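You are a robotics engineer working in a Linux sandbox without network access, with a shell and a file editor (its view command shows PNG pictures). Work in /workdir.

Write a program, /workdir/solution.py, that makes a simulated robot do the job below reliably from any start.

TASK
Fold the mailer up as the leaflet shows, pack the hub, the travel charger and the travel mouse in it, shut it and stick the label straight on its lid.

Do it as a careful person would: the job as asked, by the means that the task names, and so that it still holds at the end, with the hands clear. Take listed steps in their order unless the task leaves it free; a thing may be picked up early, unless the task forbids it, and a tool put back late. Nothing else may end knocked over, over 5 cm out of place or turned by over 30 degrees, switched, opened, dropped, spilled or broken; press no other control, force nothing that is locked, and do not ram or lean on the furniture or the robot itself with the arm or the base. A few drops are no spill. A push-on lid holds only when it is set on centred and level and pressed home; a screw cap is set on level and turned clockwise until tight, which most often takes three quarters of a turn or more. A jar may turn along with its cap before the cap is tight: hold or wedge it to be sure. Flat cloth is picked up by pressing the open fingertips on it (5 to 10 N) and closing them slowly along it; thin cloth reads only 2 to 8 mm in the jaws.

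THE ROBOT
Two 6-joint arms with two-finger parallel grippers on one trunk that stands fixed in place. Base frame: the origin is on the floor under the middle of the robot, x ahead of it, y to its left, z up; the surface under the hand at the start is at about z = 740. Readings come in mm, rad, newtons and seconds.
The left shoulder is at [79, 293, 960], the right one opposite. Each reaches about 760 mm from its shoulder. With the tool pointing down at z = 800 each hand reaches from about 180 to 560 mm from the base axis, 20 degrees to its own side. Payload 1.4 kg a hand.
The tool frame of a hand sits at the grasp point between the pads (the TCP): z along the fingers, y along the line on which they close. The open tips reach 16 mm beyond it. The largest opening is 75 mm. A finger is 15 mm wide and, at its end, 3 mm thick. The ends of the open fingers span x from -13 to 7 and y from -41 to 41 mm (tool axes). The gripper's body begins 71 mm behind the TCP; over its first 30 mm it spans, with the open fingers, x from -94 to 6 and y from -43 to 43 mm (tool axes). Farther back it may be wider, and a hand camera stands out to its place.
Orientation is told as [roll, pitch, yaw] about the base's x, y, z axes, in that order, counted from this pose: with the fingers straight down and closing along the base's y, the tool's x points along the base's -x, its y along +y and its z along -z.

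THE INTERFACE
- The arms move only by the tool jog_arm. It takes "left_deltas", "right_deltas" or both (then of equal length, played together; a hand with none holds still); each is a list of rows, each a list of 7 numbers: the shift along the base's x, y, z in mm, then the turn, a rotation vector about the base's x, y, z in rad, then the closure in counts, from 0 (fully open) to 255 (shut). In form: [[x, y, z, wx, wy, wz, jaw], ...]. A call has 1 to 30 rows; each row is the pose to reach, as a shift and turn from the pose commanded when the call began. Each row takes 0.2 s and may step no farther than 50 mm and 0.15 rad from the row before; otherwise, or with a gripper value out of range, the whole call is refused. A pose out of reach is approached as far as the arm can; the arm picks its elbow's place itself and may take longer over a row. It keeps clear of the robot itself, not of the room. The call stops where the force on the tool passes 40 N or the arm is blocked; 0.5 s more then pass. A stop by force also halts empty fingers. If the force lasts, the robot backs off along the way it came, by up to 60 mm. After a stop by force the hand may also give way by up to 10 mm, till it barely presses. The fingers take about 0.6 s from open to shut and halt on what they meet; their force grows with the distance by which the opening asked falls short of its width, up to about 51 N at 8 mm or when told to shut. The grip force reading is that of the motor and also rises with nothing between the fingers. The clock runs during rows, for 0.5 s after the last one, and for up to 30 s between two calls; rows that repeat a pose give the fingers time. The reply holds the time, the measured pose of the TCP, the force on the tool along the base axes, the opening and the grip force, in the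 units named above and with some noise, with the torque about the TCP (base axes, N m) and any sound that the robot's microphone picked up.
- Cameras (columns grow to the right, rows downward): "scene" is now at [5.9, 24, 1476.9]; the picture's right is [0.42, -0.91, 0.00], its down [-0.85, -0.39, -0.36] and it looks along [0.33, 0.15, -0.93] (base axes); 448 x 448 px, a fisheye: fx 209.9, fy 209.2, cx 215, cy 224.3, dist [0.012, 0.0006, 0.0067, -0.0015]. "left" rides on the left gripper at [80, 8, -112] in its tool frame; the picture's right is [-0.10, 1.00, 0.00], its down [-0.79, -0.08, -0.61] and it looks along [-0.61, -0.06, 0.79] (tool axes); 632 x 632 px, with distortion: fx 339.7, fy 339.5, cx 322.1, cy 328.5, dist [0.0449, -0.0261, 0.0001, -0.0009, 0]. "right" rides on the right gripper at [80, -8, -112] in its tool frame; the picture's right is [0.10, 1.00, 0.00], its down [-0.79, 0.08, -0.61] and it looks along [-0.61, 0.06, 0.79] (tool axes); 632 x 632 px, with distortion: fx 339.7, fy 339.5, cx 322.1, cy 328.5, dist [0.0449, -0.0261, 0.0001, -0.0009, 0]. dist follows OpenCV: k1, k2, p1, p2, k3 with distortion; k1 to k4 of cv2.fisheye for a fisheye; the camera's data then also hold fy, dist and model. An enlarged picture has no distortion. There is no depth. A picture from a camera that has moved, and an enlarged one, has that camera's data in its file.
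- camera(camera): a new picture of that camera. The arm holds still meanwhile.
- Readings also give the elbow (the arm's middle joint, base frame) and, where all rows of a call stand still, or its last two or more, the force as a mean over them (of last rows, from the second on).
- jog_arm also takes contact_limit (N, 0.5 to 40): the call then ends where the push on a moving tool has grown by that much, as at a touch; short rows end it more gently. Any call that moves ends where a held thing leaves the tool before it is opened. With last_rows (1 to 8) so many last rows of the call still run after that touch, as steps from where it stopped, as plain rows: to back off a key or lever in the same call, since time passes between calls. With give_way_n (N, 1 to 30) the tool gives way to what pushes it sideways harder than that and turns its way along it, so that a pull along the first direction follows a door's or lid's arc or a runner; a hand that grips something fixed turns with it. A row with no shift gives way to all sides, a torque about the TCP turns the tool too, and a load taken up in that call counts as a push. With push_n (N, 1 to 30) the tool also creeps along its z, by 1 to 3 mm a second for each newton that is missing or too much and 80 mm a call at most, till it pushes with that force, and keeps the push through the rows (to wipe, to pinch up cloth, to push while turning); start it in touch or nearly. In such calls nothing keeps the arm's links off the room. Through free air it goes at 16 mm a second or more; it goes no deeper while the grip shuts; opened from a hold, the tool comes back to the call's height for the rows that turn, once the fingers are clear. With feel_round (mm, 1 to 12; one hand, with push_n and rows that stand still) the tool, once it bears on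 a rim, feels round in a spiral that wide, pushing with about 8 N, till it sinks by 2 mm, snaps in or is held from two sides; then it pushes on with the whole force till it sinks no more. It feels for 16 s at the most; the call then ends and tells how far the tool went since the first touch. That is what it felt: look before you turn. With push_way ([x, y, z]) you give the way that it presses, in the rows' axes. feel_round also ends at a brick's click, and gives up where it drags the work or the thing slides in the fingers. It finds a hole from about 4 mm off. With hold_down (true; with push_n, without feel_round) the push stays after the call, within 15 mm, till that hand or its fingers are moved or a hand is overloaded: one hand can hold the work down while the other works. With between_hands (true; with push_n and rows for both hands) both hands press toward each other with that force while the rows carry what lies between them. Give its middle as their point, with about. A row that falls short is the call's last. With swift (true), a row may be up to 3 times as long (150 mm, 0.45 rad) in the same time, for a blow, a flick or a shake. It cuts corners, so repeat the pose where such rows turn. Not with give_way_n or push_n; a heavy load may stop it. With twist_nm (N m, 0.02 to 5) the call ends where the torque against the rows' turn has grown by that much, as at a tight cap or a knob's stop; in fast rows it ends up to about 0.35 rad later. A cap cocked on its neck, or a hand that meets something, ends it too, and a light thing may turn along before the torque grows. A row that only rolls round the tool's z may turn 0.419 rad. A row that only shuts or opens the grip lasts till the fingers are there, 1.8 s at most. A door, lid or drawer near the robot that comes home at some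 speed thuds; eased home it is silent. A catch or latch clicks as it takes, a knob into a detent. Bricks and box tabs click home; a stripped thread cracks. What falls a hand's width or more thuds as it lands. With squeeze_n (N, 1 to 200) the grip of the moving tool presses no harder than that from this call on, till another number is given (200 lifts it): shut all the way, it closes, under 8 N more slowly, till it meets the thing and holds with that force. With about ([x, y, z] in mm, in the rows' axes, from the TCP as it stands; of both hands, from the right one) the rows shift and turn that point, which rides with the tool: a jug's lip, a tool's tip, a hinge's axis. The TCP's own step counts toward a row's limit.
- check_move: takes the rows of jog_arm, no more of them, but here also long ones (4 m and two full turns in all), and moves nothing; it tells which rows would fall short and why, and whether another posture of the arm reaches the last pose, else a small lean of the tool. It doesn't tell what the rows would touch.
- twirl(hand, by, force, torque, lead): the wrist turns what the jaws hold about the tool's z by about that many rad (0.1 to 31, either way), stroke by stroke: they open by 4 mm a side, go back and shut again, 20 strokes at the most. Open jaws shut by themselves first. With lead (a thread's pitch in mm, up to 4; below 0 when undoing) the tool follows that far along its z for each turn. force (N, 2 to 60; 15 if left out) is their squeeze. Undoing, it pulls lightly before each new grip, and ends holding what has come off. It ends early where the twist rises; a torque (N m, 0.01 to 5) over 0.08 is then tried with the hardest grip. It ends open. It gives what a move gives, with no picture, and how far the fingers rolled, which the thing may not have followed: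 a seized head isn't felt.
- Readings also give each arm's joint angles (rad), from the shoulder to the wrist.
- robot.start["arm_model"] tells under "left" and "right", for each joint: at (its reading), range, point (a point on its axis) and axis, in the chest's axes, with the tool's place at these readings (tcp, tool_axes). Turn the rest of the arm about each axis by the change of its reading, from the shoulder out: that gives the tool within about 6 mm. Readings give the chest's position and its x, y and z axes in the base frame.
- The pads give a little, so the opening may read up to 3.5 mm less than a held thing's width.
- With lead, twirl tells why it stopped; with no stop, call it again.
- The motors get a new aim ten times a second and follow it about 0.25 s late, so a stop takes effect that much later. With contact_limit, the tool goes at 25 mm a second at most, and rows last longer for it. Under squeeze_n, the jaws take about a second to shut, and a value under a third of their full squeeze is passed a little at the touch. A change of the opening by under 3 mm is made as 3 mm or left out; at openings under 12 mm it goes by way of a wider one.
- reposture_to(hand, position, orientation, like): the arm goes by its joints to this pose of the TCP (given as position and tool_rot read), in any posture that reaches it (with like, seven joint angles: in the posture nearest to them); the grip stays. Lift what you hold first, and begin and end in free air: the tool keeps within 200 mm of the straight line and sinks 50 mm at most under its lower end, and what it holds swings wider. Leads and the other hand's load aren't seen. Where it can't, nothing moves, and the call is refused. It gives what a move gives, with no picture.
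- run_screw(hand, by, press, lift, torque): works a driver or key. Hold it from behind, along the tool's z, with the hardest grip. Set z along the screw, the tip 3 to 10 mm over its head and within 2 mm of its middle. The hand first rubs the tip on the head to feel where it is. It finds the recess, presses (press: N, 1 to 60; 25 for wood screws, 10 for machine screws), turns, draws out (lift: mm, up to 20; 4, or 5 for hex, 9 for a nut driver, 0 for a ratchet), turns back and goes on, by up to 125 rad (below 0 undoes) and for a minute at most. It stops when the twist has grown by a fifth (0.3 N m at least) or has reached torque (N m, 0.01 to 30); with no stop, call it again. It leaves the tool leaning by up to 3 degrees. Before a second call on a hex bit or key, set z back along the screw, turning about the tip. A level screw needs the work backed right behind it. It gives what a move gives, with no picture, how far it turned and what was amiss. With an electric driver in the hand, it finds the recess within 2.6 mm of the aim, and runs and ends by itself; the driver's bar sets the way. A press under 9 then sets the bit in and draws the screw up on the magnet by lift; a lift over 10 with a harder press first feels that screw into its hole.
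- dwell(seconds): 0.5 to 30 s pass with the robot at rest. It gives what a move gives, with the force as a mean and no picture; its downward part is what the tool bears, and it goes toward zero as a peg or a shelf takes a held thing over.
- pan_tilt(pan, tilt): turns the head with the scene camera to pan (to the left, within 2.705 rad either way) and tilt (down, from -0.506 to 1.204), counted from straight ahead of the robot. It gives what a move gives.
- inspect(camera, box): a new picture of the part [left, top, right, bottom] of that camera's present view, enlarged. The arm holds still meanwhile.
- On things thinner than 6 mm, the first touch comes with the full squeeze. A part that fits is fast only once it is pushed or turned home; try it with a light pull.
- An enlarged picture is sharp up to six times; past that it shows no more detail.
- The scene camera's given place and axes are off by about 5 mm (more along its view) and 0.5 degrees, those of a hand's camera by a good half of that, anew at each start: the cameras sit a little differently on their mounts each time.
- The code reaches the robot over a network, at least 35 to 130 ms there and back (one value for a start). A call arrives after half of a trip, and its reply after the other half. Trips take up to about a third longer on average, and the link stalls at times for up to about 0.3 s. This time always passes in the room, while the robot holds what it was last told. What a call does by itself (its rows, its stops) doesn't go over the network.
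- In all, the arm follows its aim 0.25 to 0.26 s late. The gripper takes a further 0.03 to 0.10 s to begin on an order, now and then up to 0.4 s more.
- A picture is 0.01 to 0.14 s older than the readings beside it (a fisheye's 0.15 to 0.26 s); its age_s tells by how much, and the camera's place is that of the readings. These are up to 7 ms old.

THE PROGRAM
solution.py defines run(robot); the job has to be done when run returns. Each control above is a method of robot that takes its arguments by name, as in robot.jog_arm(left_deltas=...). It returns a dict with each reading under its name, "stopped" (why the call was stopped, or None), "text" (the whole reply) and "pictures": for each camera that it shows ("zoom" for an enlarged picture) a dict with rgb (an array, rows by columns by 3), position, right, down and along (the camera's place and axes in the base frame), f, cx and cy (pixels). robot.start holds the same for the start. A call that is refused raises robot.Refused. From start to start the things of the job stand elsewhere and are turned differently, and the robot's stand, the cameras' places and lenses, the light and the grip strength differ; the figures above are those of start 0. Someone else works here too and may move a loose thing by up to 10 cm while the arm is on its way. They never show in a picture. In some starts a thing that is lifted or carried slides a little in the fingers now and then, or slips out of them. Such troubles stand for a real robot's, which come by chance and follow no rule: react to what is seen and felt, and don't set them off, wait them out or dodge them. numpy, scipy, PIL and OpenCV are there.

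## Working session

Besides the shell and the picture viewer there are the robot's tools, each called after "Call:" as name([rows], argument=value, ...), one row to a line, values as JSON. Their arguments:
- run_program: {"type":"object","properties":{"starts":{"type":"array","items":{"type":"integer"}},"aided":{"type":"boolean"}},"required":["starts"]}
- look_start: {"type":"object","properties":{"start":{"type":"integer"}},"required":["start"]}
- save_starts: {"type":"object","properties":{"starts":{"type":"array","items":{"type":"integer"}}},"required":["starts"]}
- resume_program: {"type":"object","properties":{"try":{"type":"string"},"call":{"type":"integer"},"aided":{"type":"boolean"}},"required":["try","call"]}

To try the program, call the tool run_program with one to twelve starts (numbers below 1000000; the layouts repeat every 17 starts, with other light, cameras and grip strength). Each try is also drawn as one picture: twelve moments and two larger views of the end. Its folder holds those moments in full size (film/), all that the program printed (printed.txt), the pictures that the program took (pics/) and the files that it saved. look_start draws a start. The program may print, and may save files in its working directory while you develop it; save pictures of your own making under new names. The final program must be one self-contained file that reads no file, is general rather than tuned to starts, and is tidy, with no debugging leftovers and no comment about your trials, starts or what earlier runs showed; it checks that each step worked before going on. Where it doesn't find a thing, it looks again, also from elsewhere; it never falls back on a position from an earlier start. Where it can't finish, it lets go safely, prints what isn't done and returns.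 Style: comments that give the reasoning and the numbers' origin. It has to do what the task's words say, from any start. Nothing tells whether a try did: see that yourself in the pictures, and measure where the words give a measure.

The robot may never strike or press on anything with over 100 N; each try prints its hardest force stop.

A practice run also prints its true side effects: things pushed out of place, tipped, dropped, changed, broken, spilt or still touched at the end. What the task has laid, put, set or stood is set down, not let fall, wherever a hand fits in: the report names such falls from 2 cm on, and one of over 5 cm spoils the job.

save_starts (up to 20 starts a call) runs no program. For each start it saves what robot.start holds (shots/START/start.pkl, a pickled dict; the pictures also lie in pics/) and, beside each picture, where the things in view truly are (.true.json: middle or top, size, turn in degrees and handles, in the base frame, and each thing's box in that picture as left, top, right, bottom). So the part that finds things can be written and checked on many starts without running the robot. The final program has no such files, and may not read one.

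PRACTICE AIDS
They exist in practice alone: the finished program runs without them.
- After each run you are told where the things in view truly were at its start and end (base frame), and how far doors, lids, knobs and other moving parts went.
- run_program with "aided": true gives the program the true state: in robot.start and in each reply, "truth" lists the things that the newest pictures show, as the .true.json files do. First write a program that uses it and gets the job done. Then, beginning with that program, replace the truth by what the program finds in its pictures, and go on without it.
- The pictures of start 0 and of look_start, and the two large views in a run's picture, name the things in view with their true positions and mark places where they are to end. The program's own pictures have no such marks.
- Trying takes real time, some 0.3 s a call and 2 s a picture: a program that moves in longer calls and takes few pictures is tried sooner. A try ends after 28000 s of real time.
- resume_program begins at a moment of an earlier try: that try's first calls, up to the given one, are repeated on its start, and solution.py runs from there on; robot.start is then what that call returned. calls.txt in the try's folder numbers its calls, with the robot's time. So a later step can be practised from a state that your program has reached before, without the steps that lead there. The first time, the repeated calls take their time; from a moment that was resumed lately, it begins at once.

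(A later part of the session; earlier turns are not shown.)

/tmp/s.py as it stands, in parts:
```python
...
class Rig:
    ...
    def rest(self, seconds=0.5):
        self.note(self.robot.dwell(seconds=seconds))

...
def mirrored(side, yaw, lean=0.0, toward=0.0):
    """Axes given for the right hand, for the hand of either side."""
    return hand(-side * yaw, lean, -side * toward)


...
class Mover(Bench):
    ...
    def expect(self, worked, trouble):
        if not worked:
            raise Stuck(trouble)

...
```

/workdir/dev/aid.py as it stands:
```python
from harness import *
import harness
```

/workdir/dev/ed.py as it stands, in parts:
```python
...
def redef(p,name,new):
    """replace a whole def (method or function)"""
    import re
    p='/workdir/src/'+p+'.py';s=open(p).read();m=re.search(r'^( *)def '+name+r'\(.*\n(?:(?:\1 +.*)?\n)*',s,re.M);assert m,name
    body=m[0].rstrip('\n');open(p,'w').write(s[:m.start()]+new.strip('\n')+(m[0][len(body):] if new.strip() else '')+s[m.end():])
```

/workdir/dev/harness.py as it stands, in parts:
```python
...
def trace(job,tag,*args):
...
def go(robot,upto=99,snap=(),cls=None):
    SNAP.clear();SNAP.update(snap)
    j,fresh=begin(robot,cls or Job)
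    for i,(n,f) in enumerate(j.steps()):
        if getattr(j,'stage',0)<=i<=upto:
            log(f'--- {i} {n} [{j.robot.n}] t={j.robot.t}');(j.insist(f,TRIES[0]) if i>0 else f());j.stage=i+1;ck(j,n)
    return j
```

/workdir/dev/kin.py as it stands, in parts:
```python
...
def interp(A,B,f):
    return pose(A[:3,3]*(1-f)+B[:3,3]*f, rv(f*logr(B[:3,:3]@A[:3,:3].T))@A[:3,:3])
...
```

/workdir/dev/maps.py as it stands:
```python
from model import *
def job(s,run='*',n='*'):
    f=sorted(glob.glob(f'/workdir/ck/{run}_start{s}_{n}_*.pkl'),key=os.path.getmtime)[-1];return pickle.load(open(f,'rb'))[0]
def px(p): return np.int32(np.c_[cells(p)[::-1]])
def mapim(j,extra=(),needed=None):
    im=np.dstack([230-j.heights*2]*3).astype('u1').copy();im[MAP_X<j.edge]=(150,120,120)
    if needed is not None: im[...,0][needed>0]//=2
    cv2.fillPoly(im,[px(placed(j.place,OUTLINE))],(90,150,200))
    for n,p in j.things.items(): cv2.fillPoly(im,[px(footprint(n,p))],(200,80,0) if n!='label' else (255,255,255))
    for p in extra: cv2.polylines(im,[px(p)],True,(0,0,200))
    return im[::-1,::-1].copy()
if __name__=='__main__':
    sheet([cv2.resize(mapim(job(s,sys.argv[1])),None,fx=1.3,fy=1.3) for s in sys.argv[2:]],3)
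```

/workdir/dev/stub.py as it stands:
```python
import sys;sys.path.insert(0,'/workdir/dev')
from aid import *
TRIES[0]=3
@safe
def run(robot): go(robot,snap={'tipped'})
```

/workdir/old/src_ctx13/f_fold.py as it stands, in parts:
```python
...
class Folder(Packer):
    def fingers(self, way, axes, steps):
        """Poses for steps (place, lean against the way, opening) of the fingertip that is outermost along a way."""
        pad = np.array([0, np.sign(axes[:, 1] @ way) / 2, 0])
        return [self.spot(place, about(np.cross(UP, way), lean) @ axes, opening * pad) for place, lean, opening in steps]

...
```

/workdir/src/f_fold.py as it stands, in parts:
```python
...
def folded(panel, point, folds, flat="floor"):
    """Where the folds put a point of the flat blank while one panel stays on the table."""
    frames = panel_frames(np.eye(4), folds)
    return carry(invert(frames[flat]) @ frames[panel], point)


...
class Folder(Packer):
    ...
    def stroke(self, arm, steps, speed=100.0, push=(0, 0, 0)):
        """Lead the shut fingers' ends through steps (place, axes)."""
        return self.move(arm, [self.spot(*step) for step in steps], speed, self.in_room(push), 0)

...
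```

View /workdir/dev/a.png

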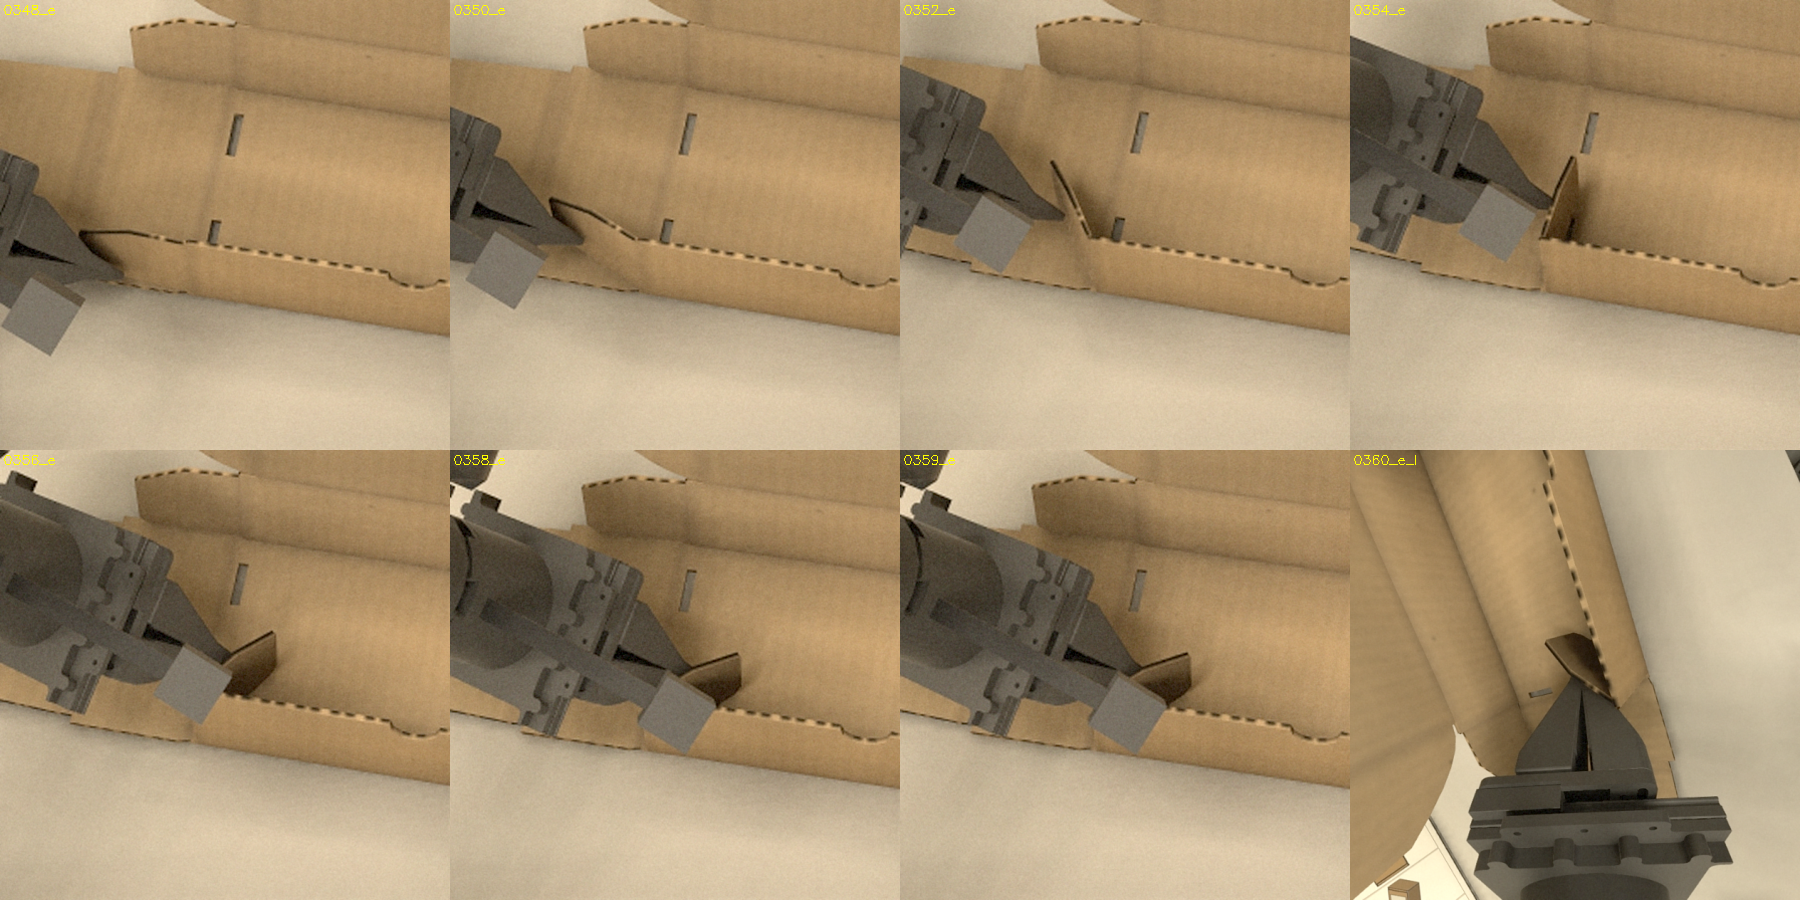

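```bash
cd /workdir && cat dev/t25.py && cat dev/ed.py && sed -n 1,300p src/e_move.py
```

```text
from maps import *
import harness
harness.trace=lambda j,t,*a: None if 'play' in j.__dict__ else print('  ',re.sub(r'\.00|\.(?=[ \]])','',' '.join(' '.join(map(fmt,a)).split())),end='')
for s in sys.argv[1:]:
    f=sorted(glob.glob(f'/workdir/ck/*_start{s}_*'),key=lambda f:(float(f.split('_t')[-1][:-4])//200,-int(f[12:15]),float(f.split('_t')[-1][:-4])))[0]
    j=pickle.load(open(f,'rb'))[0];j.__class__=Job;[(setattr(a,'give',.35),a.low.__setitem__(2,STRETCHED)) for a in j.arms.values()];j.robot=type('R',(),{'check_move':lambda s,**k:{'text':''}})();t=time.time();print(s,int(s)%17,end='');need=j.plan();print(' %.0fs'%(time.time()-t),flush=True)
def sub(p,a,b,n=1):
    p='/workdir/src/'+p+'.py' if '/' not in p else p
    s=open(p).read();assert a in s,(p,a);open(p,'w').write(s.replace(a,b) if n==0 else s.replace(a,b,n))
def redef(p,name,new):
    """replace a whole def (method or function)"""
    import re
    p='/workdir/src/'+p+'.py';s=open(p).read();m=re.search(r'^( *)def '+name+r'\(.*\n(?:(?:\1 +.*)?\n)*',s,re.M);assert m,name
    body=m[0].rstrip('\n');open(p,'w').write(s[:m.start()]+new.strip('\n')+(m[0][len(body):] if new.strip() else '')+s[m.end():])


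# ---------------------------------------------------------------- moving the mailer about

MIDDLE = np.array([[45.0, 0.0]])    # of the smallest circle round the flat blank
# Where a fingertip may press to drag the blank; the first 16 stay low when its back crease is bent.
DRAG_POINTS = np.array([(x, side * y) for x, y in [
    (30, 185), (-30, 185), (30, 130), (-30, 130), (-85, 122), (-85, 40), (0, 60), (85, 122), (180, 110), (245, 55),
    (170, 30)] for side in SIDES])
# What the mailer is dragged by: points, their height, the hands' twists off the line from their shoulders, and their
# least lean. On the shut box the hands are so near each other that they lean apart, or the wrists would meet.
Handle = namedtuple("Handle", "points top twists lean")
FLAT_BLANK = Handle(DRAG_POINTS, CARD, (30, 65), 0)
BENT_BLANK = Handle(DRAG_POINTS[:16], CARD, (30, 65), 0)
SHUT_BOX = Handle(np.array([(0, 80), (0, -80)]), LID_Z, (-35,), 15)
# Lines along a hand's edges, in its own frame: x from and to, y with shut fingers, z, and the share
# of the opening that adds to y. Fingers first, then their rail, the motors and the camera.
HAND_POINTS = np.array([(x, side * y, z, side * share) for side in SIDES for x0, x1, y, z, share in [
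    (-5, 6, 3, 0, 0.5), (-30, 6, 10, -26, 0.5), (-52, 6, 19, -47, 0.5), (-93, 6, 24, -66, 0.5),
    (-93, 6, 24, -82, 0.5), (-82, -3, 43, -82, 0), (-82, -3, 43, -102, 0), (-82, -3, 15, -102, 0),
    (-92, -14, 24, -135, 0), (-78, -10, 28, -168, 0), (-78, -10, 28, -200, 0), (-78, -10, 28, -235, 0),
    (72, 102, 20, -124, 0), (72, 102, 20, -154, 0)] for x in np.linspace(x0, x1, 2 + (x1 - x0) // 25)])
WALLS_SHAPE = np.array(rectangle(-65, 75, -223, 223), float)    # what the mailer covers with two walls up
BOX_SHAPE = np.array(rectangle(-60, 85, -140, 140), float)      # and with all four
USUAL_PLACE = np.array([355.0, -10.0, 0.0])     # of the mailer: both hands have the most play round it
OVERHANG = 18.0                     # of the floor at the table's edge, to tip the blank; it would fall at 110
COLUMN = 84.0                       # the radius of the robot's column, which the overhanging blank may meet
NEAREST = COLUMN + FLOOR_X + WALL + 6       # of the flat blank
STATIONS = np.mgrid[325:426:10, -150:131:10, -25:11:5].reshape(3, -1).T.astype(float)    # what both can reach
# A place for a step, with its cost and the points through which the hands then pass.
Choice = namedtuple("Choice", "cost place points")


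def hand_points(tip, opening):
    return carry(tip, HAND_POINTS[:, :3] + opening * np.outer(HAND_POINTS[:, 3], [0, 1, 0]))


def off_plate(tcp, opening):
    """How far a hand keeps from the plate that carries the arms. The robot judges that by the pose it reads."""
    x, _, z = hand_points(tcp @ TIP, opening).T
    return np.max([x - 158, z - 855, 790 - z], 0).min()


def distances(taken):
    """For each cell of the map how far it is from the cells taken; negative within them."""
    outside, inside = (cv2.distanceTransform(np.uint8(part), cv2.DIST_L2, 5) for part in (taken == 0, taken > 0))
    return CELL * np.minimum(outside - inside, 500)


def hindrance(arm, target, opening, heights):
    """How many points of a hand would meet something at a pose; infinite if the arm can't take it."""
    joints, points = arm.posture(target), hand_points(target, opening)
    if joints is None or arm.leeway(joints) < 0.04 or off_plate(arm.chain(joints)[0], opening) < 12:
        return np.inf
    return np.sum(points[:, 2] - TABLE_Z < heights[cells(points)] - 1)


class Mover(Bench):
    """Moving the hands round the mailer, choosing places for it and dragging it there."""

    def in_room(self, vectors):
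        """Shifts or forces that are given along the mailer's axes, along the robot's."""
        return np.asarray(vectors, float) @ self.box[:3, :3].T

    def spot(self, place, axes, point=(0, 0, 0)):
        """The pose of a hand that has a point of its own at a place; place and axes in the mailer's frame."""
        return self.box @ pose(np.asarray(place, float) - axes @ point, axes)

    def lag(self, arm):
        """What a hand lacks to its aim, in the mailer's frame."""
        return (arm.aim - arm.tip)[:3, 3] @ self.box[:3, :3]

    def travel(self, targets):
        """Swing hands {arm: (pose, opening)} through the air to poses that are high over the table."""
        self.rise(*targets)
        postures = {arm: arm.posture(target) for arm, (target, _) in targets.items()}
        if any(joints is None for joints in postures.values()):
            raise Stuck("a place is out of reach")
        self.play({arm: arm.swing(joints, targets[arm][1]) for arm, joints in postures.items()})

    def stand_by(self, *arms):
        """Beside the mailer the hands hide little of it, and can turn any way."""
        self.travel({arm: (self.beside(arm), arm.opening) for arm in arms})

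    def beside(self, arm):
        return pose([max(self.place[0] - 45, 300), self.place[1] + arm.side * 210, TABLE_Z + 110],
                    mirrored(arm.side, 0, 25, 90))

    def hop(self, targets, height=70.0):
        """Bring hands {arm: (pose, opening)} to poses by way of a height over the table."""
        plans = {}
        for arm, (target, opening) in targets.items():
            ends = [pose([0, 0, max(0, TABLE_Z + height - end[2, 3])]) @ end for end in (arm.aim, target)]
            plans[arm] = arm.along([*ends, target], 180, opening=[arm.opening, opening, opening])
        self.play(plans)
        self.settle(*targets)

    def hold(self, arm, place, axes, force=22.0, height=70.0):
        """Pin the card to the table under the shut fingers, so that friction holds it against half that force."""
        target = self.spot([*place, CARD], axes)
        self.hop({arm: (pose(20 * UP) @ target, 0)}, height)
        self.move(arm, [target, target], 40, [(0, 0, 0), -force * UP])

    def unhold(self, *arms):
        self.play({arm: arm.along([arm.tip, pose(30 * UP) @ arm.tip], 80) for arm in arms})

    def withdraw(self):
        """Let go of whatever the hands touch, draw them out the way that their fingers point, and park them."""
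        for arm in self.arms.values():
            with suppress(Stuck):
                if arm.opening == 0 and arm.gap > 20:       # goods are set down first
                    self.move(arm, [pose((TABLE_Z + 4 - arm.tip[2, 3]) * UP) @ arm.tip], 25, contact_limit=8)
            with suppress(Stuck):
                self.move(arm, [arm.tip] * 3, opening=min(arm.gap + 14, FULL_OPENING), squeeze_n=200)
                self.move(arm, [arm.aim @ pose([0, 0, -50])])
        self.park(*self.arms.values())

    def insist(self, step, tries=4):
        """Do a step; where it goes wrong, let go, see how the mailer lies, and begin it again."""
        for _ in range(tries - 1):
            try:
                return step()
            except Stuck as trouble:
                print(f"Trying again, as {trouble}.")
                trace(self, "trouble", trouble, *self.arms.values())
            with suppress(Stuck):
                self.withdraw()
                if self.ground is not None:
                    self.locate()
        return step()

    def rehearse(self, step, place):
        """Go through step(job) in the mind, with the mailer at a place.

        Returns a cost for coming near a joint's limit or the robot's plate, the points that the
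        hands pass, and the moments {side: (joints, push, opening)} of the whole step."""
        twin, moves, moments = copy.copy(self), [], []
        twin.place, twin.arms = np.array(place), {side: copy.copy(arm) for side, arm in self.arms.items()}
        for arm in twin.arms.values():
            arm.give = 0.0              # that is kept for when the mailer lies a little off the place

        def play(plans, **_):
            for i in range(max(len(plan) for plan in plans.values())):
                for arm in (arm for arm in plans if i < len(plans[arm])):
                    moves.append((arm, *plans[arm][i]))
                    arm.joints, arm.push, arm.opening = plans[arm][i]
                    arm.goal = arm.joints
                moments.append({side: (arm.goal, arm.push, arm.opening) for side, arm in twin.arms.items()})
            return "heard: click, click"
        twin.play = play
        twin.settle = twin.rest = twin.survey = twin.expect = twin.sight = lambda *_: True
        twin.slip = lambda *_: None
        try:
            twin.stand_by(*twin.arms.values())
            del moves[:], moments[:-1]
            step(twin)
        except Stuck:
            return np.inf, None, None
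        leeway = min(arm.leeway(joints) for arm, joints, _, _ in moves)
        plate = min(off_plate(arm.asked(joints, push), opening) for arm, joints, push, opening in moves)
        points = np.concatenate([hand_points(arm.tip_at(joints), opening) for arm, joints, _, opening in moves])
        return 3000 * max(0, 0.05 - leeway) + 3 * max(0, 14 - plate) ** 2, points, moments

    def clashes(self, moments):
        """In how many of the moments the robot would hold one arm off the other. Only it knows that, so it is asked."""
        steps = [{arm: (pose([0, -4 * side, 0]) @ arm.asked(*moment[side][:2]), moment[side][2])    # 8 mm to spare
                  for side, arm in self.arms.items()} for moment in moments[::2]]
        close, count = [step for step in steps if apart(*(to for to, _ in step.values()))[0] < 260], 0
        for i in range(0, len(close), 20):
            rows = {arm.name + "_deltas": [arm.row(*step[arm]) for step in steps[:1] + close[i:i + 20]]
                    for arm in self.arms.values()}
            short = re.search(r"row ([\d, ]+)\(.*other arm", self.robot.check_move(**rows)["text"])
            count += 2 * len(short[1].split(",")) if short else 0
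        return count

    def station(self, step, shape, before, places=STATIONS):
        """Choose where the mailer, which covers a shape, is to lie for a step."""
        # Costs count as mm off the usual place. Having to move the mailer at all counts 50.
        cost = np.linalg.norm((places - USUAL_PLACE) * [1.5, 1, 3], axis=1)
        cost += 50 * np.any(places != before, 1)
        cost += 1e4 * (placed(places, PANELS["floor"][3])[..., 0].min(1) < self.edge - OVERHANG - 1)
        for first in places[np.argsort(cost)]:
            if (points := self.rehearse(step, first)[1]) is not None:
                break
        else:
            return Choice(np.inf, before, None)
        # The hands take the same room round the mailer wherever it lies. They are to keep 14 mm off other things.
        points = np.unique(6 * np.round(carry(invert(on_table(*first)), points) / 6), axis=0)
        points = np.r_[points, edge_points(shape, 25)[0]]
        for height in (LOW, TALL):
            room, low = distances(self.heights >= height), points[points[:, 2] < height]
            cost += [12 * max(0, 14 - room[cells(placed(place, low))].min()) for place in places]
        best, guess = Choice(np.inf, before, None), np.zeros(len(places))
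        for _ in range(200):
            i = np.argmin(cost + guess)
            if cost[i] + guess[i] >= best.cost:
                break
            lack, points, moments = self.rehearse(step, places[i])
            if cost[i] + lack < best.cost and (count := self.clashes(moments)):
                lack += 100 + 15 * count
            best = min(best, Choice(cost[i] + lack, places[i], points), key=lambda choice: choice.cost)
            # Places near a poor one are likely to be poor too.
            guess = np.maximum(guess, min(lack, 200) * np.exp(-np.sum(((places - places[i]) / [15, 25, 8]) ** 2, 1)))
            guess[i] = np.inf
        return best

    def expect(self, worked, trouble):
        if not worked:
            raise Stuck(trouble)

    def route(self, start, goal):
        """Places, one drag apart, by which the flat blank gets to a goal without touching what has to stay."""
        room, turned = distances(self.heights), shift(start, goal)[2]
        rim = edge_points(OUTLINE, 40)[0][:, :2] - MIDDLE
        ends = placed([start, goal], MIDDLE)[:, 0]
        # A way leads by one stop, and the blank turns before it, at it or after it.
        stops = grid(np.arange(self.edge + 130, 500, 20), np.arange(-200, 201, 20), 0).reshape(-1, 3)[:, :2]
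        ways = [np.c_[[ends[0], stop, stop, ends[1]], start[2] + turned * np.array([0, *shares, 1])]
                for stop in [ends[1], *stops] for shares in ((1, 1), (0.5, 0.5), (0, 0), (0, 1), (0.25, 0.75))]

        def cost(way):
            points = placed(np.linspace(way[:-1], way[1:], 10), rim)
            gaps = np.minimum(room[cells(points)], np.linalg.norm(points, axis=-1) - COLUMN).min(-1)
            lengths = np.linalg.norm(np.diff(way, axis=0) * [1, 1, 3], axis=1)
            return lengths @ (1 + np.mean(np.maximum(0, 25 - gaps) ** 2, 0) / 40) + 30 * np.count_nonzero(lengths > 1)
        way, places = min(ways, key=cost), []
        for a, b in zip(way, way[1:]):
            count = int(np.ceil(max(abs(b - a) / [200, 200, 40]) - 0.02))
            places += [np.r_[placed(a + (b - a) * (i + 1) / count, -MIDDLE)[0], a[2] + (b - a)[2] * (i + 1) / count]
                       for i in range(count)]
        return places

    def meets_body(self, arm, way):
        """Whether the robot would hold an arm off its body on a way, or past its end, where a lagging hand is sent."""
        joints, rows, onward = arm.posture(way[0]), [], unit((way[-1] - way[0])[:3, 3])
        for target in way + [pose(far * onward) @ way[-1] for far in (8, 16)]:
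            joints = arm.solve(target, joints)[0]
            rows.append(arm.row(arm.asked(joints, -8 * UP), 0))
        return "robot's body" in self.robot.check_move(**{arm.name + "_deltas": rows})["text"]

    def drag_way(self, arm, tracks, handle, other):
        """The poses of a hand along the track farthest out on its side that it can follow, clear of the other's way."""
        heights, tight = self.heights_but(), []
        for track in sorted(tracks, key=lambda track: -min(arm.side * track[:, 1])):
            out = track - arm.points[0, :2]
            # Beyond 400 mm from its shoulder a hand has to lean outward; nearer, that would fold the arm up.
            leans = np.interp(np.linalg.norm(out, axis=1), [380, 620], [handle.lean, 45])
            for twist in handle.twists if track[:, 0].min() > self.edge + 12 else ():
                # Leant fingers stand on a corner, 6 mm from their middle.
                way = [pose([*point, TABLE_Z + handle.top + 6 * sin(lean)],
                            hand(bearing(out[3]) - arm.side * twist, lean, bearing(out[3])))
                       for point, lean in zip(track, leans)]
                tried = [way[0], way[3], way[5], pose(100 * UP) @ way[0], pose(30 * UP) @ way[5]]
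                if (all(cdist(hand_points(a, 0), hand_points(b, 0)).min() > 35 for a, b in zip(way, other))
                        and not any(hindrance(arm, at, 0, heights) for at in tried)):
                    if not self.meets_body(arm, way):
                        return way
                    trace(self, "note", "tight", arm.name, track[0], track[5], twist)
                    tight.append(way)
        self.expect(tight, "the mailer is out of reach")
        return tight[0]

    def drag(self, goal, handle):
        """Drag the mailer to a place under two fingertips, which press on two of the handle's points."""
        tracks = placed(np.linspace(self.place, self.place + shift(self.place, goal), 6), handle.points)
        # A fingertip creeps over the card by 2 mm and a sixth of its way, so it starts that much behind.
        tracks += (tracks - tracks.mean(0)) * (0.17 + 2 / (np.linalg.norm(tracks[5] - tracks[0], axis=1)[:, None] + 1))
        ways, way = {}, []
        for arm in self.arms.values():
            ways[arm] = way = self.drag_way(arm, tracks.swapaxes(0, 1), handle, way)
        self.travel({arm: (pose(100 * UP) @ way[0], 0) for arm, way in ways.items()})
        self.hop({arm: (pose(25 * UP) @ way[0], 0) for arm, way in ways.items()})
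        self.play({arm: arm.along(way[:1] * 2, 50, [(0, 0, 0), -8 * UP]) for arm, way in ways.items()})
        # The push is right only at the height where the card stopped the finger.
        slips = {arm: arm.tip[:3, 3] - way[0][:3, 3] for arm, way in ways.items()}
        ways = {arm: pose(slips[arm] * UP) @ way for arm, way in ways.items()}
        # The table's friction takes 3 N; what the soft arms still lag is then made up.
        pulls = {arm: 3 * unit(np.diff(way, axis=0)[:, :3, 3]) - 8 * UP for arm, way in ways.items()}
        with suppress(Stuck):           # a drag that ends early is seen by the caller's look
            self.play({arm: arm.along(way[1:], 80, pulls[arm]) for arm, way in ways.items()})
            for _ in range(4):
                lags = {arm: (way[-1][:3, 3] + slips[arm] - arm.tip[:3, 3]) * [1, 1, 0] for arm, way in ways.items()}
                if max(map(np.linalg.norm, lags.values())) < 2 or "out of reach" in self.play(
                        {arm: arm.along([pose(lag) @ arm.aim], 40, arm.push) for arm, lag in lags.items()}):
                    break
        self.unhold(*ways)
        self.place = np.array(goal, float)
        self.park(*ways)

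    def slide(self, goal, near_enough):
        """Bring the blank to a place, looking after each drag where it has got to."""
        places = self.route(self.place, goal)
        for _ in range(len(places) + 6):
            if len(places) <= 1 and np.all(abs(shift(self.place, goal)) < near_enough):
                return
            self.drag(places.pop(0) if places else goal, BENT_BLANK if self.folds else FLAT_BLANK)
            if self.locate() > 40:
                places = self.route(self.place, goal)
            trace(self, "dragged", self.place, goal)
        raise Stuck("the blank doesn't slide to its place")
```

```bash
cd /workdir/dev && cat > p1.py <<'EOF'
from ed import *
redef('f_fold','fold_ear','''
    def fold_ear(self, arm, wall):
        """Step 3 of the leaflet: sweep an ear into the tray with the shut fingers."""
        side, sign, ear = arm.side, PANELS[wall][2][0], (wall + " ear", arm.side)
        if ear in self.folds:
            return

        def step(angle, reach=40.0, off=(0, 0, 0)):
            # The fingertips stay ahead: the thick part of the fingers would jam near the ear's crease.
            toward = 60 if wall == "back" else np.interp(angle, [60, 150], [60, 100])
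            place = folded(ear, [sign * (FLOOR_X + 20), side * (EAR_Y + reach), -4], {wall: 86, ear: angle})
            return place + np.multiply(off, [1, side, 1]), mirrored(side, -70, 33, toward)
        # Bending the wall has pushed its ears backward.
        self.stroke(arm, [step(-35, 45, off) for off in [(0, 35, 70), (0, 35, 5), (0, 0, 0)]], 170)
        # An ear that rests at less than 83 degrees stands out over the side wall and holds it down.
        angles = np.array([0, 30, 60, 90, 120, 150])
        pushes = 1.8 * np.c_[-sign * cos(angles), -side * sin(angles), 0 * angles]
        self.stroke(arm, [step(angle) for angle in angles], 70, pushes)
        self.rest(6)
        trace(self, "ear over", arm)
        through = np.linalg.norm(self.lag(arm)) < 12        # the crease alone holds the finger back by 7 mm at most
        self.stroke(arm, [step(100), step(55), step(55, off=(0, 30, 70))], 150)
        self.expect(through, f"a {wall} ear doesn't fold in")
        self.folds = {**self.folds, ear: 87}
''')
EOF
python p1.py; cd ..; cat > solution.py <<'EOF'
import sys;sys.path.insert(0,'/workdir/dev')
from aid import *
TRIES[0]=2
@safe
def run(robot):
    return go(robot,upto=5,snap={'raised'})
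EOF
cd dev; (python t25.py 107 114 123 125 127 128 > /tmp/a1.txt &  python t25.py 130 132 134 135 141 148 > /tmp/a2.txt; wait); cat /tmp/a1.txt /tmp/a2.txt; grep -h "note [-1]" ../runs/110_*/log.txt | tr -s ' ' | sed 's/\.00//g' | cut -c1-200
```

```text
107 5   -1 -1 (238,[229.5 -10 0 ]) (175,[345 30 5]) (225,[365 120 0]) (50,[355 -10 0]) (0,[355 -10 0]) 41s
114 12   -1 -1 (591,[203.5 -20 0 ]) (100,[345 -10 0]) (15,[345 -10 0]) (79,[365 -30 -5]) (50,[355 -10 0]) 64s
123 4   -1 -1 (148,[289.5 -10 0 ]) (84,[355 20 5]) (211,[335 120 10]) (50,[355 -10 0]) (0,[355 -10 0]) 88s
125 6   -1 -1 (157,[286.5 -40 0 ]) (139,[365 -40 -5]) (37,[365 -40 -5]) (151,[395 -40 -25]) (65,[355 -10 5]) 54s
127 8   -1 1 (232,[233.5 -10 0 ]) (60,[355 0 0]) (99,[385 10 0]) (117,[355 50 10]) (50,[355 -10 0]) 51s
128 9   -1 -1 (223,[239.5 -10 0 ]) (50,[355 -10 0]) (2,[355 -10 0]) (95,[365 -50 -5]) (50,[355 -10 0]) 13s
130 11   -1 -1 (162,[280.5 -10 0 ]) (60,[355 -20 0]) (55,[355 -20 0]) (116,[375 -60 -10]) (50,[355 -10 0]) 10s
132 13   1 1 (153,[286.5 -10 0 ]) (84,[365 20 0]) (34,[365 20 0]) (50,[355 -10 0]) (0,[355 -10 0]) 33s
134 15   -1 -1 (232,[233.5 -10 0 ]) (50,[355 -10 0]) (1,[355 -10 0]) (65,[355 -10 -5]) (80,[355 -10 10]) 27s
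135 16   -1 -1 (76,[337.5 -10 0 ]) (50,[355 -10 0]) (32,[355 -10 0]) (71,[355 -10 5]) (15,[355 -10 5]) 10s
141 5   -1 -1 (222,[240.5 -10 0 ]) (120,[345 50 5]) (195,[355 110 5]) (50,[355 -10 0]) (0,[355 -10 0]) 68s
148 12   -1 -1 (611,[ 203.5 -130 0 ]) (89,[345 -30 5]) (50,[355 -10 0]) (73,[365 -20 -5]) (71,[345 -10 5]) 49s
[137] note -1 -1 (238,[229.5 -10. 0. ]) (175,[345. 30. 5.]) (225,[365. 120. 0.]) (50,[355. -10. 0.]) (0,[355. -10. 0.])
[151] note -1 -1 (591,[203.5 -20. 0. ]) (100,[345. -10. 0.]) (15,[345. -10. 0.]) (79,[365. -30. -5.]) (50,[355. -10. 0.])
[107] note -1 -1 (148,[289.5 -10. 0. ]) (84,[355. 20. 5.]) (211,[335. 120. 10.]) (50,[355. -10. 0.]) (0,[355. -10. 0.])
[96] note -1 -1 (157,[286.5 -40. 0. ]) (139,[365. -40. -5.]) (37,[365. -40. -5.]) (151,[395. -40. -25.]) (65,[355. -10. 5.])
[195] note -1 1 (232,[233.5 -10. 0. ]) (60,[355. 0. 0.]) (99,[385. 10. 0.]) (117,[355. 50. 10.]) (50,[355. -10. 0.])
[119] note -1 -1 (223,[239.5 -10. 0. ]) (50,[355. -10. 0.]) (2,[355. -10. 0.]) (95,[365. -50. -5.]) (50,[355. -10. 0.])
[85] note -1 -1 (162,[280.5 -10. 0. ]) (60,[355. -20. 0.]) (55,[355. -20. 0.]) (116,[375. -60. -10.]) (50,[355. -10. 0.])
[118] note 1 1 (153,[286.5 -10. 0. ]) (84,[365. 20. 0.]) (34,[365. 20. 0.]) (50,[355. -10. 0.]) (0,[355. -10. 0.])
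[188] note -1 -1 (232,[233.5 -10. 0. ]) (50,[355. -10. 0.]) (1,[355. -10. 0.]) (65,[355. -10. -5.]) (80,[355. -10. 10.])
[88] note -1 -1 (76,[337.5 -10. 0. ]) (50,[355. -10. 0.]) (32,[355. -10. 0.]) (71,[355. -10. 5.]) (15,[355. -10. 5.])
[142] note -1 -1 (222,[240.5 -10. 0. ]) (120,[345. 50. 5.]) (195,[355. 110. 5.]) (50,[355. -10. 0.]) (0,[355. -10. 0.])
[218] note -1 -1 (611,[ 203.5 -130. 0. ]) (89,[345. -30. 5.]) (50,[355. -10. 0.]) (73,[365. -20. -5.]) (71,[345. -10. 5.])
```

Call:
resume_program(try="110_start130", call=336, aided=true)

```text
start 130: the program ran to its end; ended at 594 s after 35 calls; force stops 0; side effects: none; picture: runs/116_start130/film.png
truly, at the start (base frame, mm): mailer middle [438.0, -112.0, 741.0], turned -58.0 degrees; hub middle [386.0, 141.0, 748.0], turned 24.0 degrees; mailer inside top [442.0, -109.0, 743.0], turned -58.0 degrees; travel charger middle [312.0, -460.0, 751.0], turned -16.0 degrees; travel mouse middle [544.0, 191.0, 752.0], turned -13.0 degrees; label middle [460.0, -405.0, 815.0], turned -118.0 degrees; mailer left front ear middle [301.0, -51.0, 741.0], turned to -0.0 degrees (shut 90.0, open 0.0); mailer left inner wall middle [334.0, 54.0, 741.0], turned to 0.0 degrees (shut 90.0, open 0.0); mailer left wall top middle [351.0, 27.0, 741.0], turned to 0.0 degrees (shut 90.0, open 0.0); mailer left outer wall middle [368.0, 0.0, 741.0], turned to -0.0 degrees (shut 90.0, open 0.0); mailer left back ear middle [443.0, 39.0, 741.0], turned to 0.0 degrees (shut 90.0, open 0.0); mailer front wall middle [367.0, -157.0, 741.0], turned to 0.0 degrees (shut 90.0, open 0.0); mailer right front ear middle [434.0, -262.0, 741.0], turned to -0.0 degrees (shut 90.0, open 0.0); mailer right outer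 wall middle [509.0, -223.0, 741.0], turned to -0.0 degrees (shut 90.0, open 0.0); mailer back wall middle [510.0, -66.0, 741.0], turned to -0.0 degrees (shut 90.0, open 0.0); mailer left lid wing middle [522.0, 74.0, 741.0], turned to 0.0 degrees (shut 90.0, open 0.0)
truly, at the end (base frame, mm): mailer middle [384.0, -62.0, 741.0], turned -101.0 degrees; hub middle [478.0, 325.0, 748.0], turned 3.0 degrees; mailer inside top [388.0, -63.0, 743.0], turned -101.0 degrees; travel charger middle [312.0, -460.0, 751.0], turned -16.0 degrees; travel mouse middle [579.0, 224.0, 752.0], turned -139.0 degrees; label middle [460.0, -405.0, 815.0], turned -118.0 degrees; mailer right lid wing middle [414.0, -183.0, 854.0], turned to -0.5 degrees (shut 90.0, open 0.0); mailer right wall top middle [365.0, -161.0, 799.0], turned to 79.9 degrees (shut 90.0, open 0.0); mailer right outer wall middle [364.0, -164.0, 770.0], turned to 89.6 degrees (shut 90.0, open 0.0); mailer right inner wall middle [366.0, -157.0, 772.0], turned to 99.3 degrees (shut 90.0, open 0.0); mailer right front ear middle [334.0, -154.0, 768.0], turned to 89.5 degrees (shut 90.0, open 0.0); mailer right back ear middle [396.0, -167.0, 769.0], turned to 89.5 degrees (shut 90.0, open 0.0); mailer left wall top middle [404.0, 36.0, 799.0], turned to 81.0 degrees (shut 90.0, open 0.0); mailer left front ear middle [373.0, 42.0, 768.0], turned to 89.5 degrees (shut 90.0, open 0.0); mailer left outer wall middle [405.0, 39.0, 770.0], turned to 89.6 degrees (shut 90.0, open 0.0); orange clip caddy middle [340.0, 300.0, 759.0], turned -84.0 degrees
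truly, parts that move: mailer left front ear turns from 90 (shut) to 0 (open) degrees: -0 at the start, -18.3 to 156 on the way, 89.5 at the end; mailer left inner wall turns from 90 (shut) to 0 (open) degrees: 0 at the start, 0 to 107.7 on the way, 98.1 at the end; mailer left wall top turns from 90 (shut) to 0 (open) degrees: 0 at the start, -0.2 to 99.3 on the way, 81 at the end; mailer left outer wall turns from 90 (shut) to 0 (open) degrees: -0 at the start, -0 to 90.5 on the way, 89.6 at the end; mailer left back ear turns from 90 (shut) to 0 (open) degrees: 0 at the start, 0 to 146.8 on the way, 89.5 at the end; mailer front wall turns from 90 (shut) to 0 (open) degrees: 0 at the start, 0 to 90.6 on the way, 90.5 at the end; mailer right front ear turns from 90 (shut) to 0 (open) degrees: -0 at the start, -0 to 89.5 on the way, 89.5 at the end; mailer right outer wall turns from 90 (shut) to 0 (open) degrees: -0 at the start, -0 to 89.6 on the way, 89.6 at the end
```

```bash
cd /workdir && cat runs/116_start130/log.txt | sed -E 's/ (R[FB]e|R[iot])=[-0-9]+//g' | cut -c1-200 | tail -12; python dev/build.py; wc -l solution.py; grep -n "trace\|truth" solution.py | head
```

```text
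[344] front gripped: box 382,-51,742 h-10 B=88 F=90 lid=7 | r off [-2.5  0.7 -2.8] F [1 0 9] g2.5
[347] ear over: box 382,-51,742 h-10 B~88 F=90 LFe=156 | l off [-3.   2.1  0.2] F [0 1 0] g0.0
[351] ear over: box 382,-52,742 h-10 B=89 F=90 LBe=147 LFe=92 Lw=-4 | l off [-0.4  2.1 -0.9] F [-3  1  1] g0.0
[355] lifted: box 381,-50,763 h-10 TILT 4 B~88 F=90
[359] raised: box 381,-52,742 h-10 F=91 LFe=92 Li=6 Lo=78 Lt=7 Lw=-1
[360] roll: box 382,-53,741 h-10 B~89 F=90 LBe=90 LFe=91 Li=44 Lo=90 Lt=99 | l off [-1.9 -2.8 -0.5] F [-2  2  3] g37.8
[365] squeezed: box 383,-57,741 h-11 B=88 F=90 LBe=90 LFe=90 Li=108 Lo=90 Lt=72 Lw=-1 | l off [ 2.4 -3.3  2. ] F [ 0 -2  5] g14.6
   # 366 heard: click, click
[366] down: box 385,-65,742 h-11 B=89 F=90 LBe=90 LFe=90 Li=100 Lo=90 Lt=81 Lw=-1 | l off [-2.2 -9.7 -7.4] F [-2  5  8] g25.6
[367] pressed: box 384,-62,741 h-11 B~89 F=90 LBe=90 LFe=90 Li=98 Lo=90 Lt=81 Lw=-1 lid=6 | l off [-2.  -0.2 -3.2] F [ 3 -2 -1] g43.9
[370] survey [377.  -68.5 -11.4] err[ 2.  -1.4 -0.5] 0.99 lid:8 | box 384,-62,741 h-11 B~89 F~91 LFe=90 Lo=90 Lt=81
CHECKPOINT the second side wall 116_start130 371
/workdir/solution.py 2412 lines; 0 long; unused: ['run']
2412 solution.py
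```

```bash
cd /workdir && cp solution.py old/solution_ctx18a.py && cp dev/stub.py solution.py
```

```text
(no output)
```

Call:
run_program(starts=[128,136,137,138,139,140,143,144,145,146,147,150], aided=true)

```text
start 128: the program ran to its end; ended at 1072 s after 684 calls; force stops 0; side effects: none; picture: runs/117_start128/film.png
truly, at the start (base frame, mm): mailer middle [388.0, -196.0, 741.0], turned -109.0 degrees; mailer inside top [392.0, -197.0, 743.0], turned -109.0 degrees; travel charger middle [336.0, -501.0, 751.0], turned -22.0 degrees; travel mouse middle [318.0, 129.0, 752.0], turned 85.0 degrees; label middle [508.0, -458.0, 815.0], turned -121.0 degrees; mailer left front ear middle [350.0, -50.0, 741.0], turned to -0.0 degrees (shut 90.0, open 0.0); mailer right front ear middle [268.0, -286.0, 741.0], turned to -0.0 degrees (shut 90.0, open 0.0); mailer right outer wall middle [344.0, -320.0, 741.0], turned to -0.0 degrees (shut 90.0, open 0.0); mailer front wall middle [308.0, -168.0, 741.0], turned to 0.0 degrees (shut 90.0, open 0.0); mailer right wall top middle [334.0, -350.0, 741.0], turned to 0.0 degrees (shut 90.0, open 0.0); mailer right inner wall middle [324.0, -380.0, 741.0], turned to 0.0 degrees (shut 90.0, open 0.0); mailer left outer wall middle [431.0, -71.0, 741.0], turned to -0.0 degrees (shut 90.0, open 0.0); mailer left wall top middle [442.0, -41.0, 741.0], turned to 0.0 degrees (shut 90.0, open 0.0); mailer left inner wall middle [452.0, -11.0, 741.0], turned to 0.0 degrees (shut 90.0, open 0.0); mailer right back ear middle [426.0, -341.0, 741.0], turned to 0.0 degrees (shut 90.0, open 0.0); mailer back wall middle [468.0, -224.0, 741.0], turned to -0.0 degrees (shut 90.0, open 0.0)
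truly, at the end (base frame, mm): mailer middle [358.0, -6.0, 741.0], turned -90.0 degrees; travel charger middle [347.0, -50.0, 754.0], turned 90.0 degrees; label middle [359.0, -29.0, 801.0], turned -91.0 degrees; orange clip caddy middle [290.0, 300.0, 759.0], turned -84.0 degrees; label feeder middle [527.0, -477.0, 777.0], turned -114.0 degrees; mailer right wall top middle [358.0, -107.0, 799.0], turned to 80.7 degrees (shut 90.0, open 0.0); mailer right front ear middle [326.0, -106.0, 769.0], turned to 89.5 degrees (shut 90.0, open 0.0); mailer right outer wall middle [358.0, -110.0, 770.0], turned to 89.6 degrees (shut 90.0, open 0.0); mailer left wall top middle [359.0, 94.0, 799.0], turned to 81.9 degrees (shut 90.0, open 0.0); mailer right lid wing middle [357.0, -98.0, 778.0], turned to 90.0 degrees (shut 90.0, open 0.0); mailer right inner wall middle [358.0, -103.0, 772.0], turned to 98.5 degrees (shut 90.0, open 0.0); mailer left front ear middle [327.0, 94.0, 769.0], turned to 89.5 degrees (shut 90.0, open 0.0); mailer left outer wall middle [359.0, 97.0, 770.0], turned to 89.6 degrees (shut 90.0, open 0.0); mailer left lid wing middle [358.0, 85.0, 778.0], turned to 91.4 degrees (shut 90.0, open 0.0); mailer left inner wall middle [359.0, 90.0, 771.0], turned to 97.4 degrees (shut 90.0, open 0.0); mailer left back ear middle [390.0, 94.0, 768.0], turned to 89.5 degrees (shut 90.0, open 0.0)
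truly, parts that move: mailer left front ear turns from 90 (shut) to 0 (open) degrees: -0 at the start, -8 to 154.8 on the way, 89.5 at the end; mailer right front ear turns from 90 (shut) to 0 (open) degrees: -0 at the start, -20.6 to 141.3 on the way, 89.5 at the end; mailer right outer wall turns from 90 (shut) to 0 (open) degrees: -0 at the start, -0 to 90.5 on the way, 89.6 at the end; mailer front wall turns from 90 (shut) to 0 (open) degrees: 0 at the start, -0.6 to 145.5 on the way, 89.1 at the end; mailer right wall top turns from 90 (shut) to 0 (open) degrees: 0 at the start, -0.3 to 98.3 on the way, 80.7 at the end; mailer right inner wall turns from 90 (shut) to 0 (open) degrees: 0 at the start, 0 to 105.8 on the way, 98.5 at the end; mailer left outer wall turns from 90 (shut) to 0 (open) degrees: -0 at the start, -0 to 90.5 on the way, 89.6 at the end; mailer left wall top turns from 90 (shut) to 0 (open) degrees: 0 at the start, -0.2 to 99.4 on the way, 81.9 at the end

start 136: the program ran to its end; ended at 971 s after 560 calls; force stops 0; side effects: none; picture: runs/117_start136/film.png
truly, at the start (base frame, mm): mailer middle [472.0, 67.0, 741.0], turned 54.0 degrees; hub middle [414.0, 405.0, 748.0], turned -14.0 degrees; mailer inside top [469.0, 69.0, 743.0], turned 54.0 degrees; travel charger middle [306.0, -186.0, 751.0], turned -113.0 degrees; travel mouse middle [600.0, 321.0, 752.0], turned -124.0 degrees; label middle [531.0, -356.0, 815.0], turned -105.0 degrees; mailer lid middle [336.0, 166.0, 741.0], turned to -0.0 degrees (shut 90.0, open 0.0); mailer left lid wing middle [269.0, 75.0, 741.0], turned to 0.0 degrees (shut 90.0, open 0.0); mailer tuck flap middle [272.0, 212.0, 741.0], turned to -0.0 degrees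 (shut 90.0, open 0.0); mailer back wall middle [403.0, 117.0, 741.0], turned to -0.0 degrees (shut 90.0, open 0.0); mailer left back ear middle [331.0, 15.0, 741.0], turned to 0.0 degrees (shut 90.0, open 0.0); mailer right lid wing middle [402.0, 257.0, 741.0], turned to 0.0 degrees (shut 90.0, open 0.0); mailer left outer wall middle [395.0, -40.0, 741.0], turned to -0.0 degrees (shut 90.0, open 0.0); mailer right back ear middle [478.0, 217.0, 741.0], turned to 0.0 degrees (shut 90.0, open 0.0); mailer left wall top middle [376.0, -66.0, 741.0], turned to 0.0 degrees (shut 90.0, open 0.0); mailer left inner wall middle [358.0, -91.0, 741.0], turned to 0.0 degrees (shut 90.0, open 0.0)
truly, at the end (base frame, mm): mailer middle [361.0, -6.0, 741.0], turned -89.0 degrees; travel charger middle [349.0, -47.0, 754.0], turned -89.0 degrees; label middle [362.0, -25.0, 801.0], turned -89.0 degrees; orange clip caddy middle [290.0, 400.0, 759.0], turned -84.0 degrees; mailer right wall top middle [363.0, -106.0, 799.0], turned to 80.7 degrees (shut 90.0, open 0.0); label feeder middle [567.0, -366.0, 777.0], turned -105.0 degrees; mailer right front ear middle [331.0, -107.0, 769.0], turned to 89.5 degrees (shut 90.0, open 0.0); mailer right outer wall middle [363.0, -109.0, 770.0], turned to 89.6 degrees (shut 90.0, open 0.0); mailer right lid wing middle [362.0, -97.0, 778.0], turned to 91.3 degrees (shut 90.0, open 0.0); mailer right inner wall middle [363.0, -102.0, 772.0], turned to 98.5 degrees (shut 90.0, open 0.0); mailer left wall top middle [359.0, 94.0, 799.0], turned to 80.0 degrees (shut 90.0, open 0.0); mailer left front ear middle [327.0, 94.0, 769.0], turned to 89.5 degrees (shut 90.0, open 0.0); mailer left outer wall middle [359.0, 98.0, 770.0], turned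 to 89.6 degrees (shut 90.0, open 0.0); mailer left inner wall middle [359.0, 91.0, 772.0], turned to 99.1 degrees (shut 90.0, open 0.0); mailer left lid wing middle [358.0, 86.0, 778.0], turned to 91.6 degrees (shut 90.0, open 0.0); mailer left back ear middle [390.0, 95.0, 768.0], turned to 89.5 degrees (shut 90.0, open 0.0)
truly, parts that move: mailer lid turns from 90 (shut) to 0 (open) degrees: -0 at the start, -24.7 to 88.1 on the way, 87.9 at the end; mailer left lid wing turns from 90 (shut) to 0 (open) degrees: 0 at the start, -2.7 to 154.3 on the way, 91.6 at the end; mailer tuck flap turns from 90 (shut) to 0 (open) degrees: -0 at the start, -0 to 113 on the way, 91.7 at the end; mailer back wall turns from 90 (shut) to 0 (open) degrees: -0 at the start, -2.6 to 91.4 on the way, 91.3 at the end; mailer left back ear turns from 90 (shut) to 0 (open) degrees: 0 at the start, -5 to 149.9 on the way, 89.5 at the end; mailer right lid wing turns from 90 (shut) to 0 (open) degrees: 0 at the start, -4.9 to 155.7 on the way, 91.3 at the end; mailer left outer wall turns from 90 (shut) to 0 (open) degrees: -0 at the start, -0 to 90.4 on the way, 89.6 at the end; mailer right back ear turns from 90 (shut) to 0 (open) degrees: 0 at the start, -1 to 147.2 on the way, 89.5 at the end

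start 137: the program ran to its end; ended at 1092 s after 657 calls; force stops 0; side effects: none; picture: runs/117_start137/film.png
truly, at the start (base frame, mm): mailer middle [419.0, 37.0, 741.0], turned -91.0 degrees; hub middle [558.0, 264.0, 748.0], turned -106.0 degrees; mailer inside top [423.0, 37.0, 743.0], turned -91.0 degrees; travel charger middle [346.0, -249.0, 751.0], turned -26.0 degrees; travel mouse middle [473.0, 427.0, 752.0], turned -119.0 degrees; label middle [657.0, -173.0, 815.0], turned -52.0 degrees; mailer right front ear middle [333.0, -86.0, 741.0], turned to -0.0 degrees (shut 90.0, open 0.0); mailer right wall top middle [416.0, -127.0, 741.0], turned to 0.0 degrees (shut 90.0, open 0.0); mailer right outer wall middle [417.0, -95.0, 741.0], turned to -0.0 degrees (shut 90.0, open 0.0); mailer right inner wall middle [416.0, -158.0, 741.0], turned to 0.0 degrees (shut 90.0, open 0.0); mailer front wall middle [334.0, 38.0, 741.0], turned to 0.0 degrees (shut 90.0, open 0.0); mailer left front ear middle [337.0, 163.0, 741.0], turned to -0.0 degrees (shut 90.0, open 0.0); mailer right back ear middle [500.0, -89.0, 741.0], turned to 0.0 degrees (shut 90.0, open 0.0); mailer left outer wall middle [421.0, 169.0, 741.0], turned to -0.0 degrees (shut 90.0, open 0.0); mailer left wall top middle [421.0, 201.0, 741.0], turned to 0.0 degrees (shut 90.0, open 0.0); mailer left inner wall middle [422.0, 232.0, 741.0], turned to 0.0 degrees (shut 90.0, open 0.0)
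truly, at the end (base frame, mm): mailer middle [365.0, 1.0, 741.0], turned -89.0 degrees; travel charger middle [354.0, -44.0, 754.0], turned -89.0 degrees; label middle [365.0, -23.0, 801.0], turned -90.0 degrees; orange clip caddy middle [340.0, 450.0, 759.0], turned -84.0 degrees; mailer left wall top middle [364.0, 101.0, 799.0], turned to 80.9 degrees (shut 90.0, open 0.0); mailer right wall top middle [366.0, -100.0, 799.0], turned to 81.7 degrees (shut 90.0, open 0.0); mailer left front ear middle [332.0, 100.0, 769.0], turned to 89.5 degrees (shut 90.0, open 0.0); mailer left outer wall middle [364.0, 104.0, 770.0], turned to 89.6 degrees (shut 90.0, open 0.0); mailer right front ear middle [334.0, -100.0, 769.0], turned to 89.5 degrees (shut 90.0, open 0.0); mailer left inner wall middle [364.0, 97.0, 772.0], turned to 98.3 degrees (shut 90.0, open 0.0); mailer left lid wing middle [363.0, 92.0, 778.0], turned to 92.1 degrees (shut 90.0, open 0.0); mailer right outer wall middle [366.0, -103.0, 770.0], turned to 89.6 degrees (shut 90.0, open 0.0); mailer right lid wing middle [365.0, -91.0, 778.0], turned to 90.5 degrees (shut 90.0, open 0.0); mailer right inner wall middle [366.0, -96.0, 771.0], turned to 97.5 degrees (shut 90.0, open 0.0); mailer left back ear middle [395.0, 101.0, 768.0], turned to 89.5 degrees (shut 90.0, open 0.0)
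truly, parts that move: mailer right front ear turns from 90 (shut) to 0 (open) degrees: -0 at the start, -9.6 to 155.3 on the way, 89.5 at the end; mailer right wall top turns from 90 (shut) to 0 (open) degrees: 0 at the start, -0.2 to 99.4 on the way, 81.7 at the end; mailer right outer wall turns from 90 (shut) to 0 (open) degrees: -0 at the start, -0 to 90.5 on the way, 89.6 at the end; mailer right inner wall turns from 90 (shut) to 0 (open) degrees: 0 at the start, 0 to 106.7 on the way, 97.5 at the end; mailer front wall turns from 90 (shut) to 0 (open) degrees: 0 at the start, -0.7 to 146.4 on the way, 89.1 at the end; mailer left front ear turns from 90 (shut) to 0 (open) degrees: -0 at the start, -23.2 to 147.6 on the way, 89.5 at the end; mailer right back ear turns from 90 (shut) to 0 (open) degrees: 0 at the start, -4.8 to 148.2 on the way, 89.5 at the end; mailer left outer wall turns from 90 (shut) to 0 (open) degrees: -0 at the start, -0 to 90.5 on the way, 89.6 at the end

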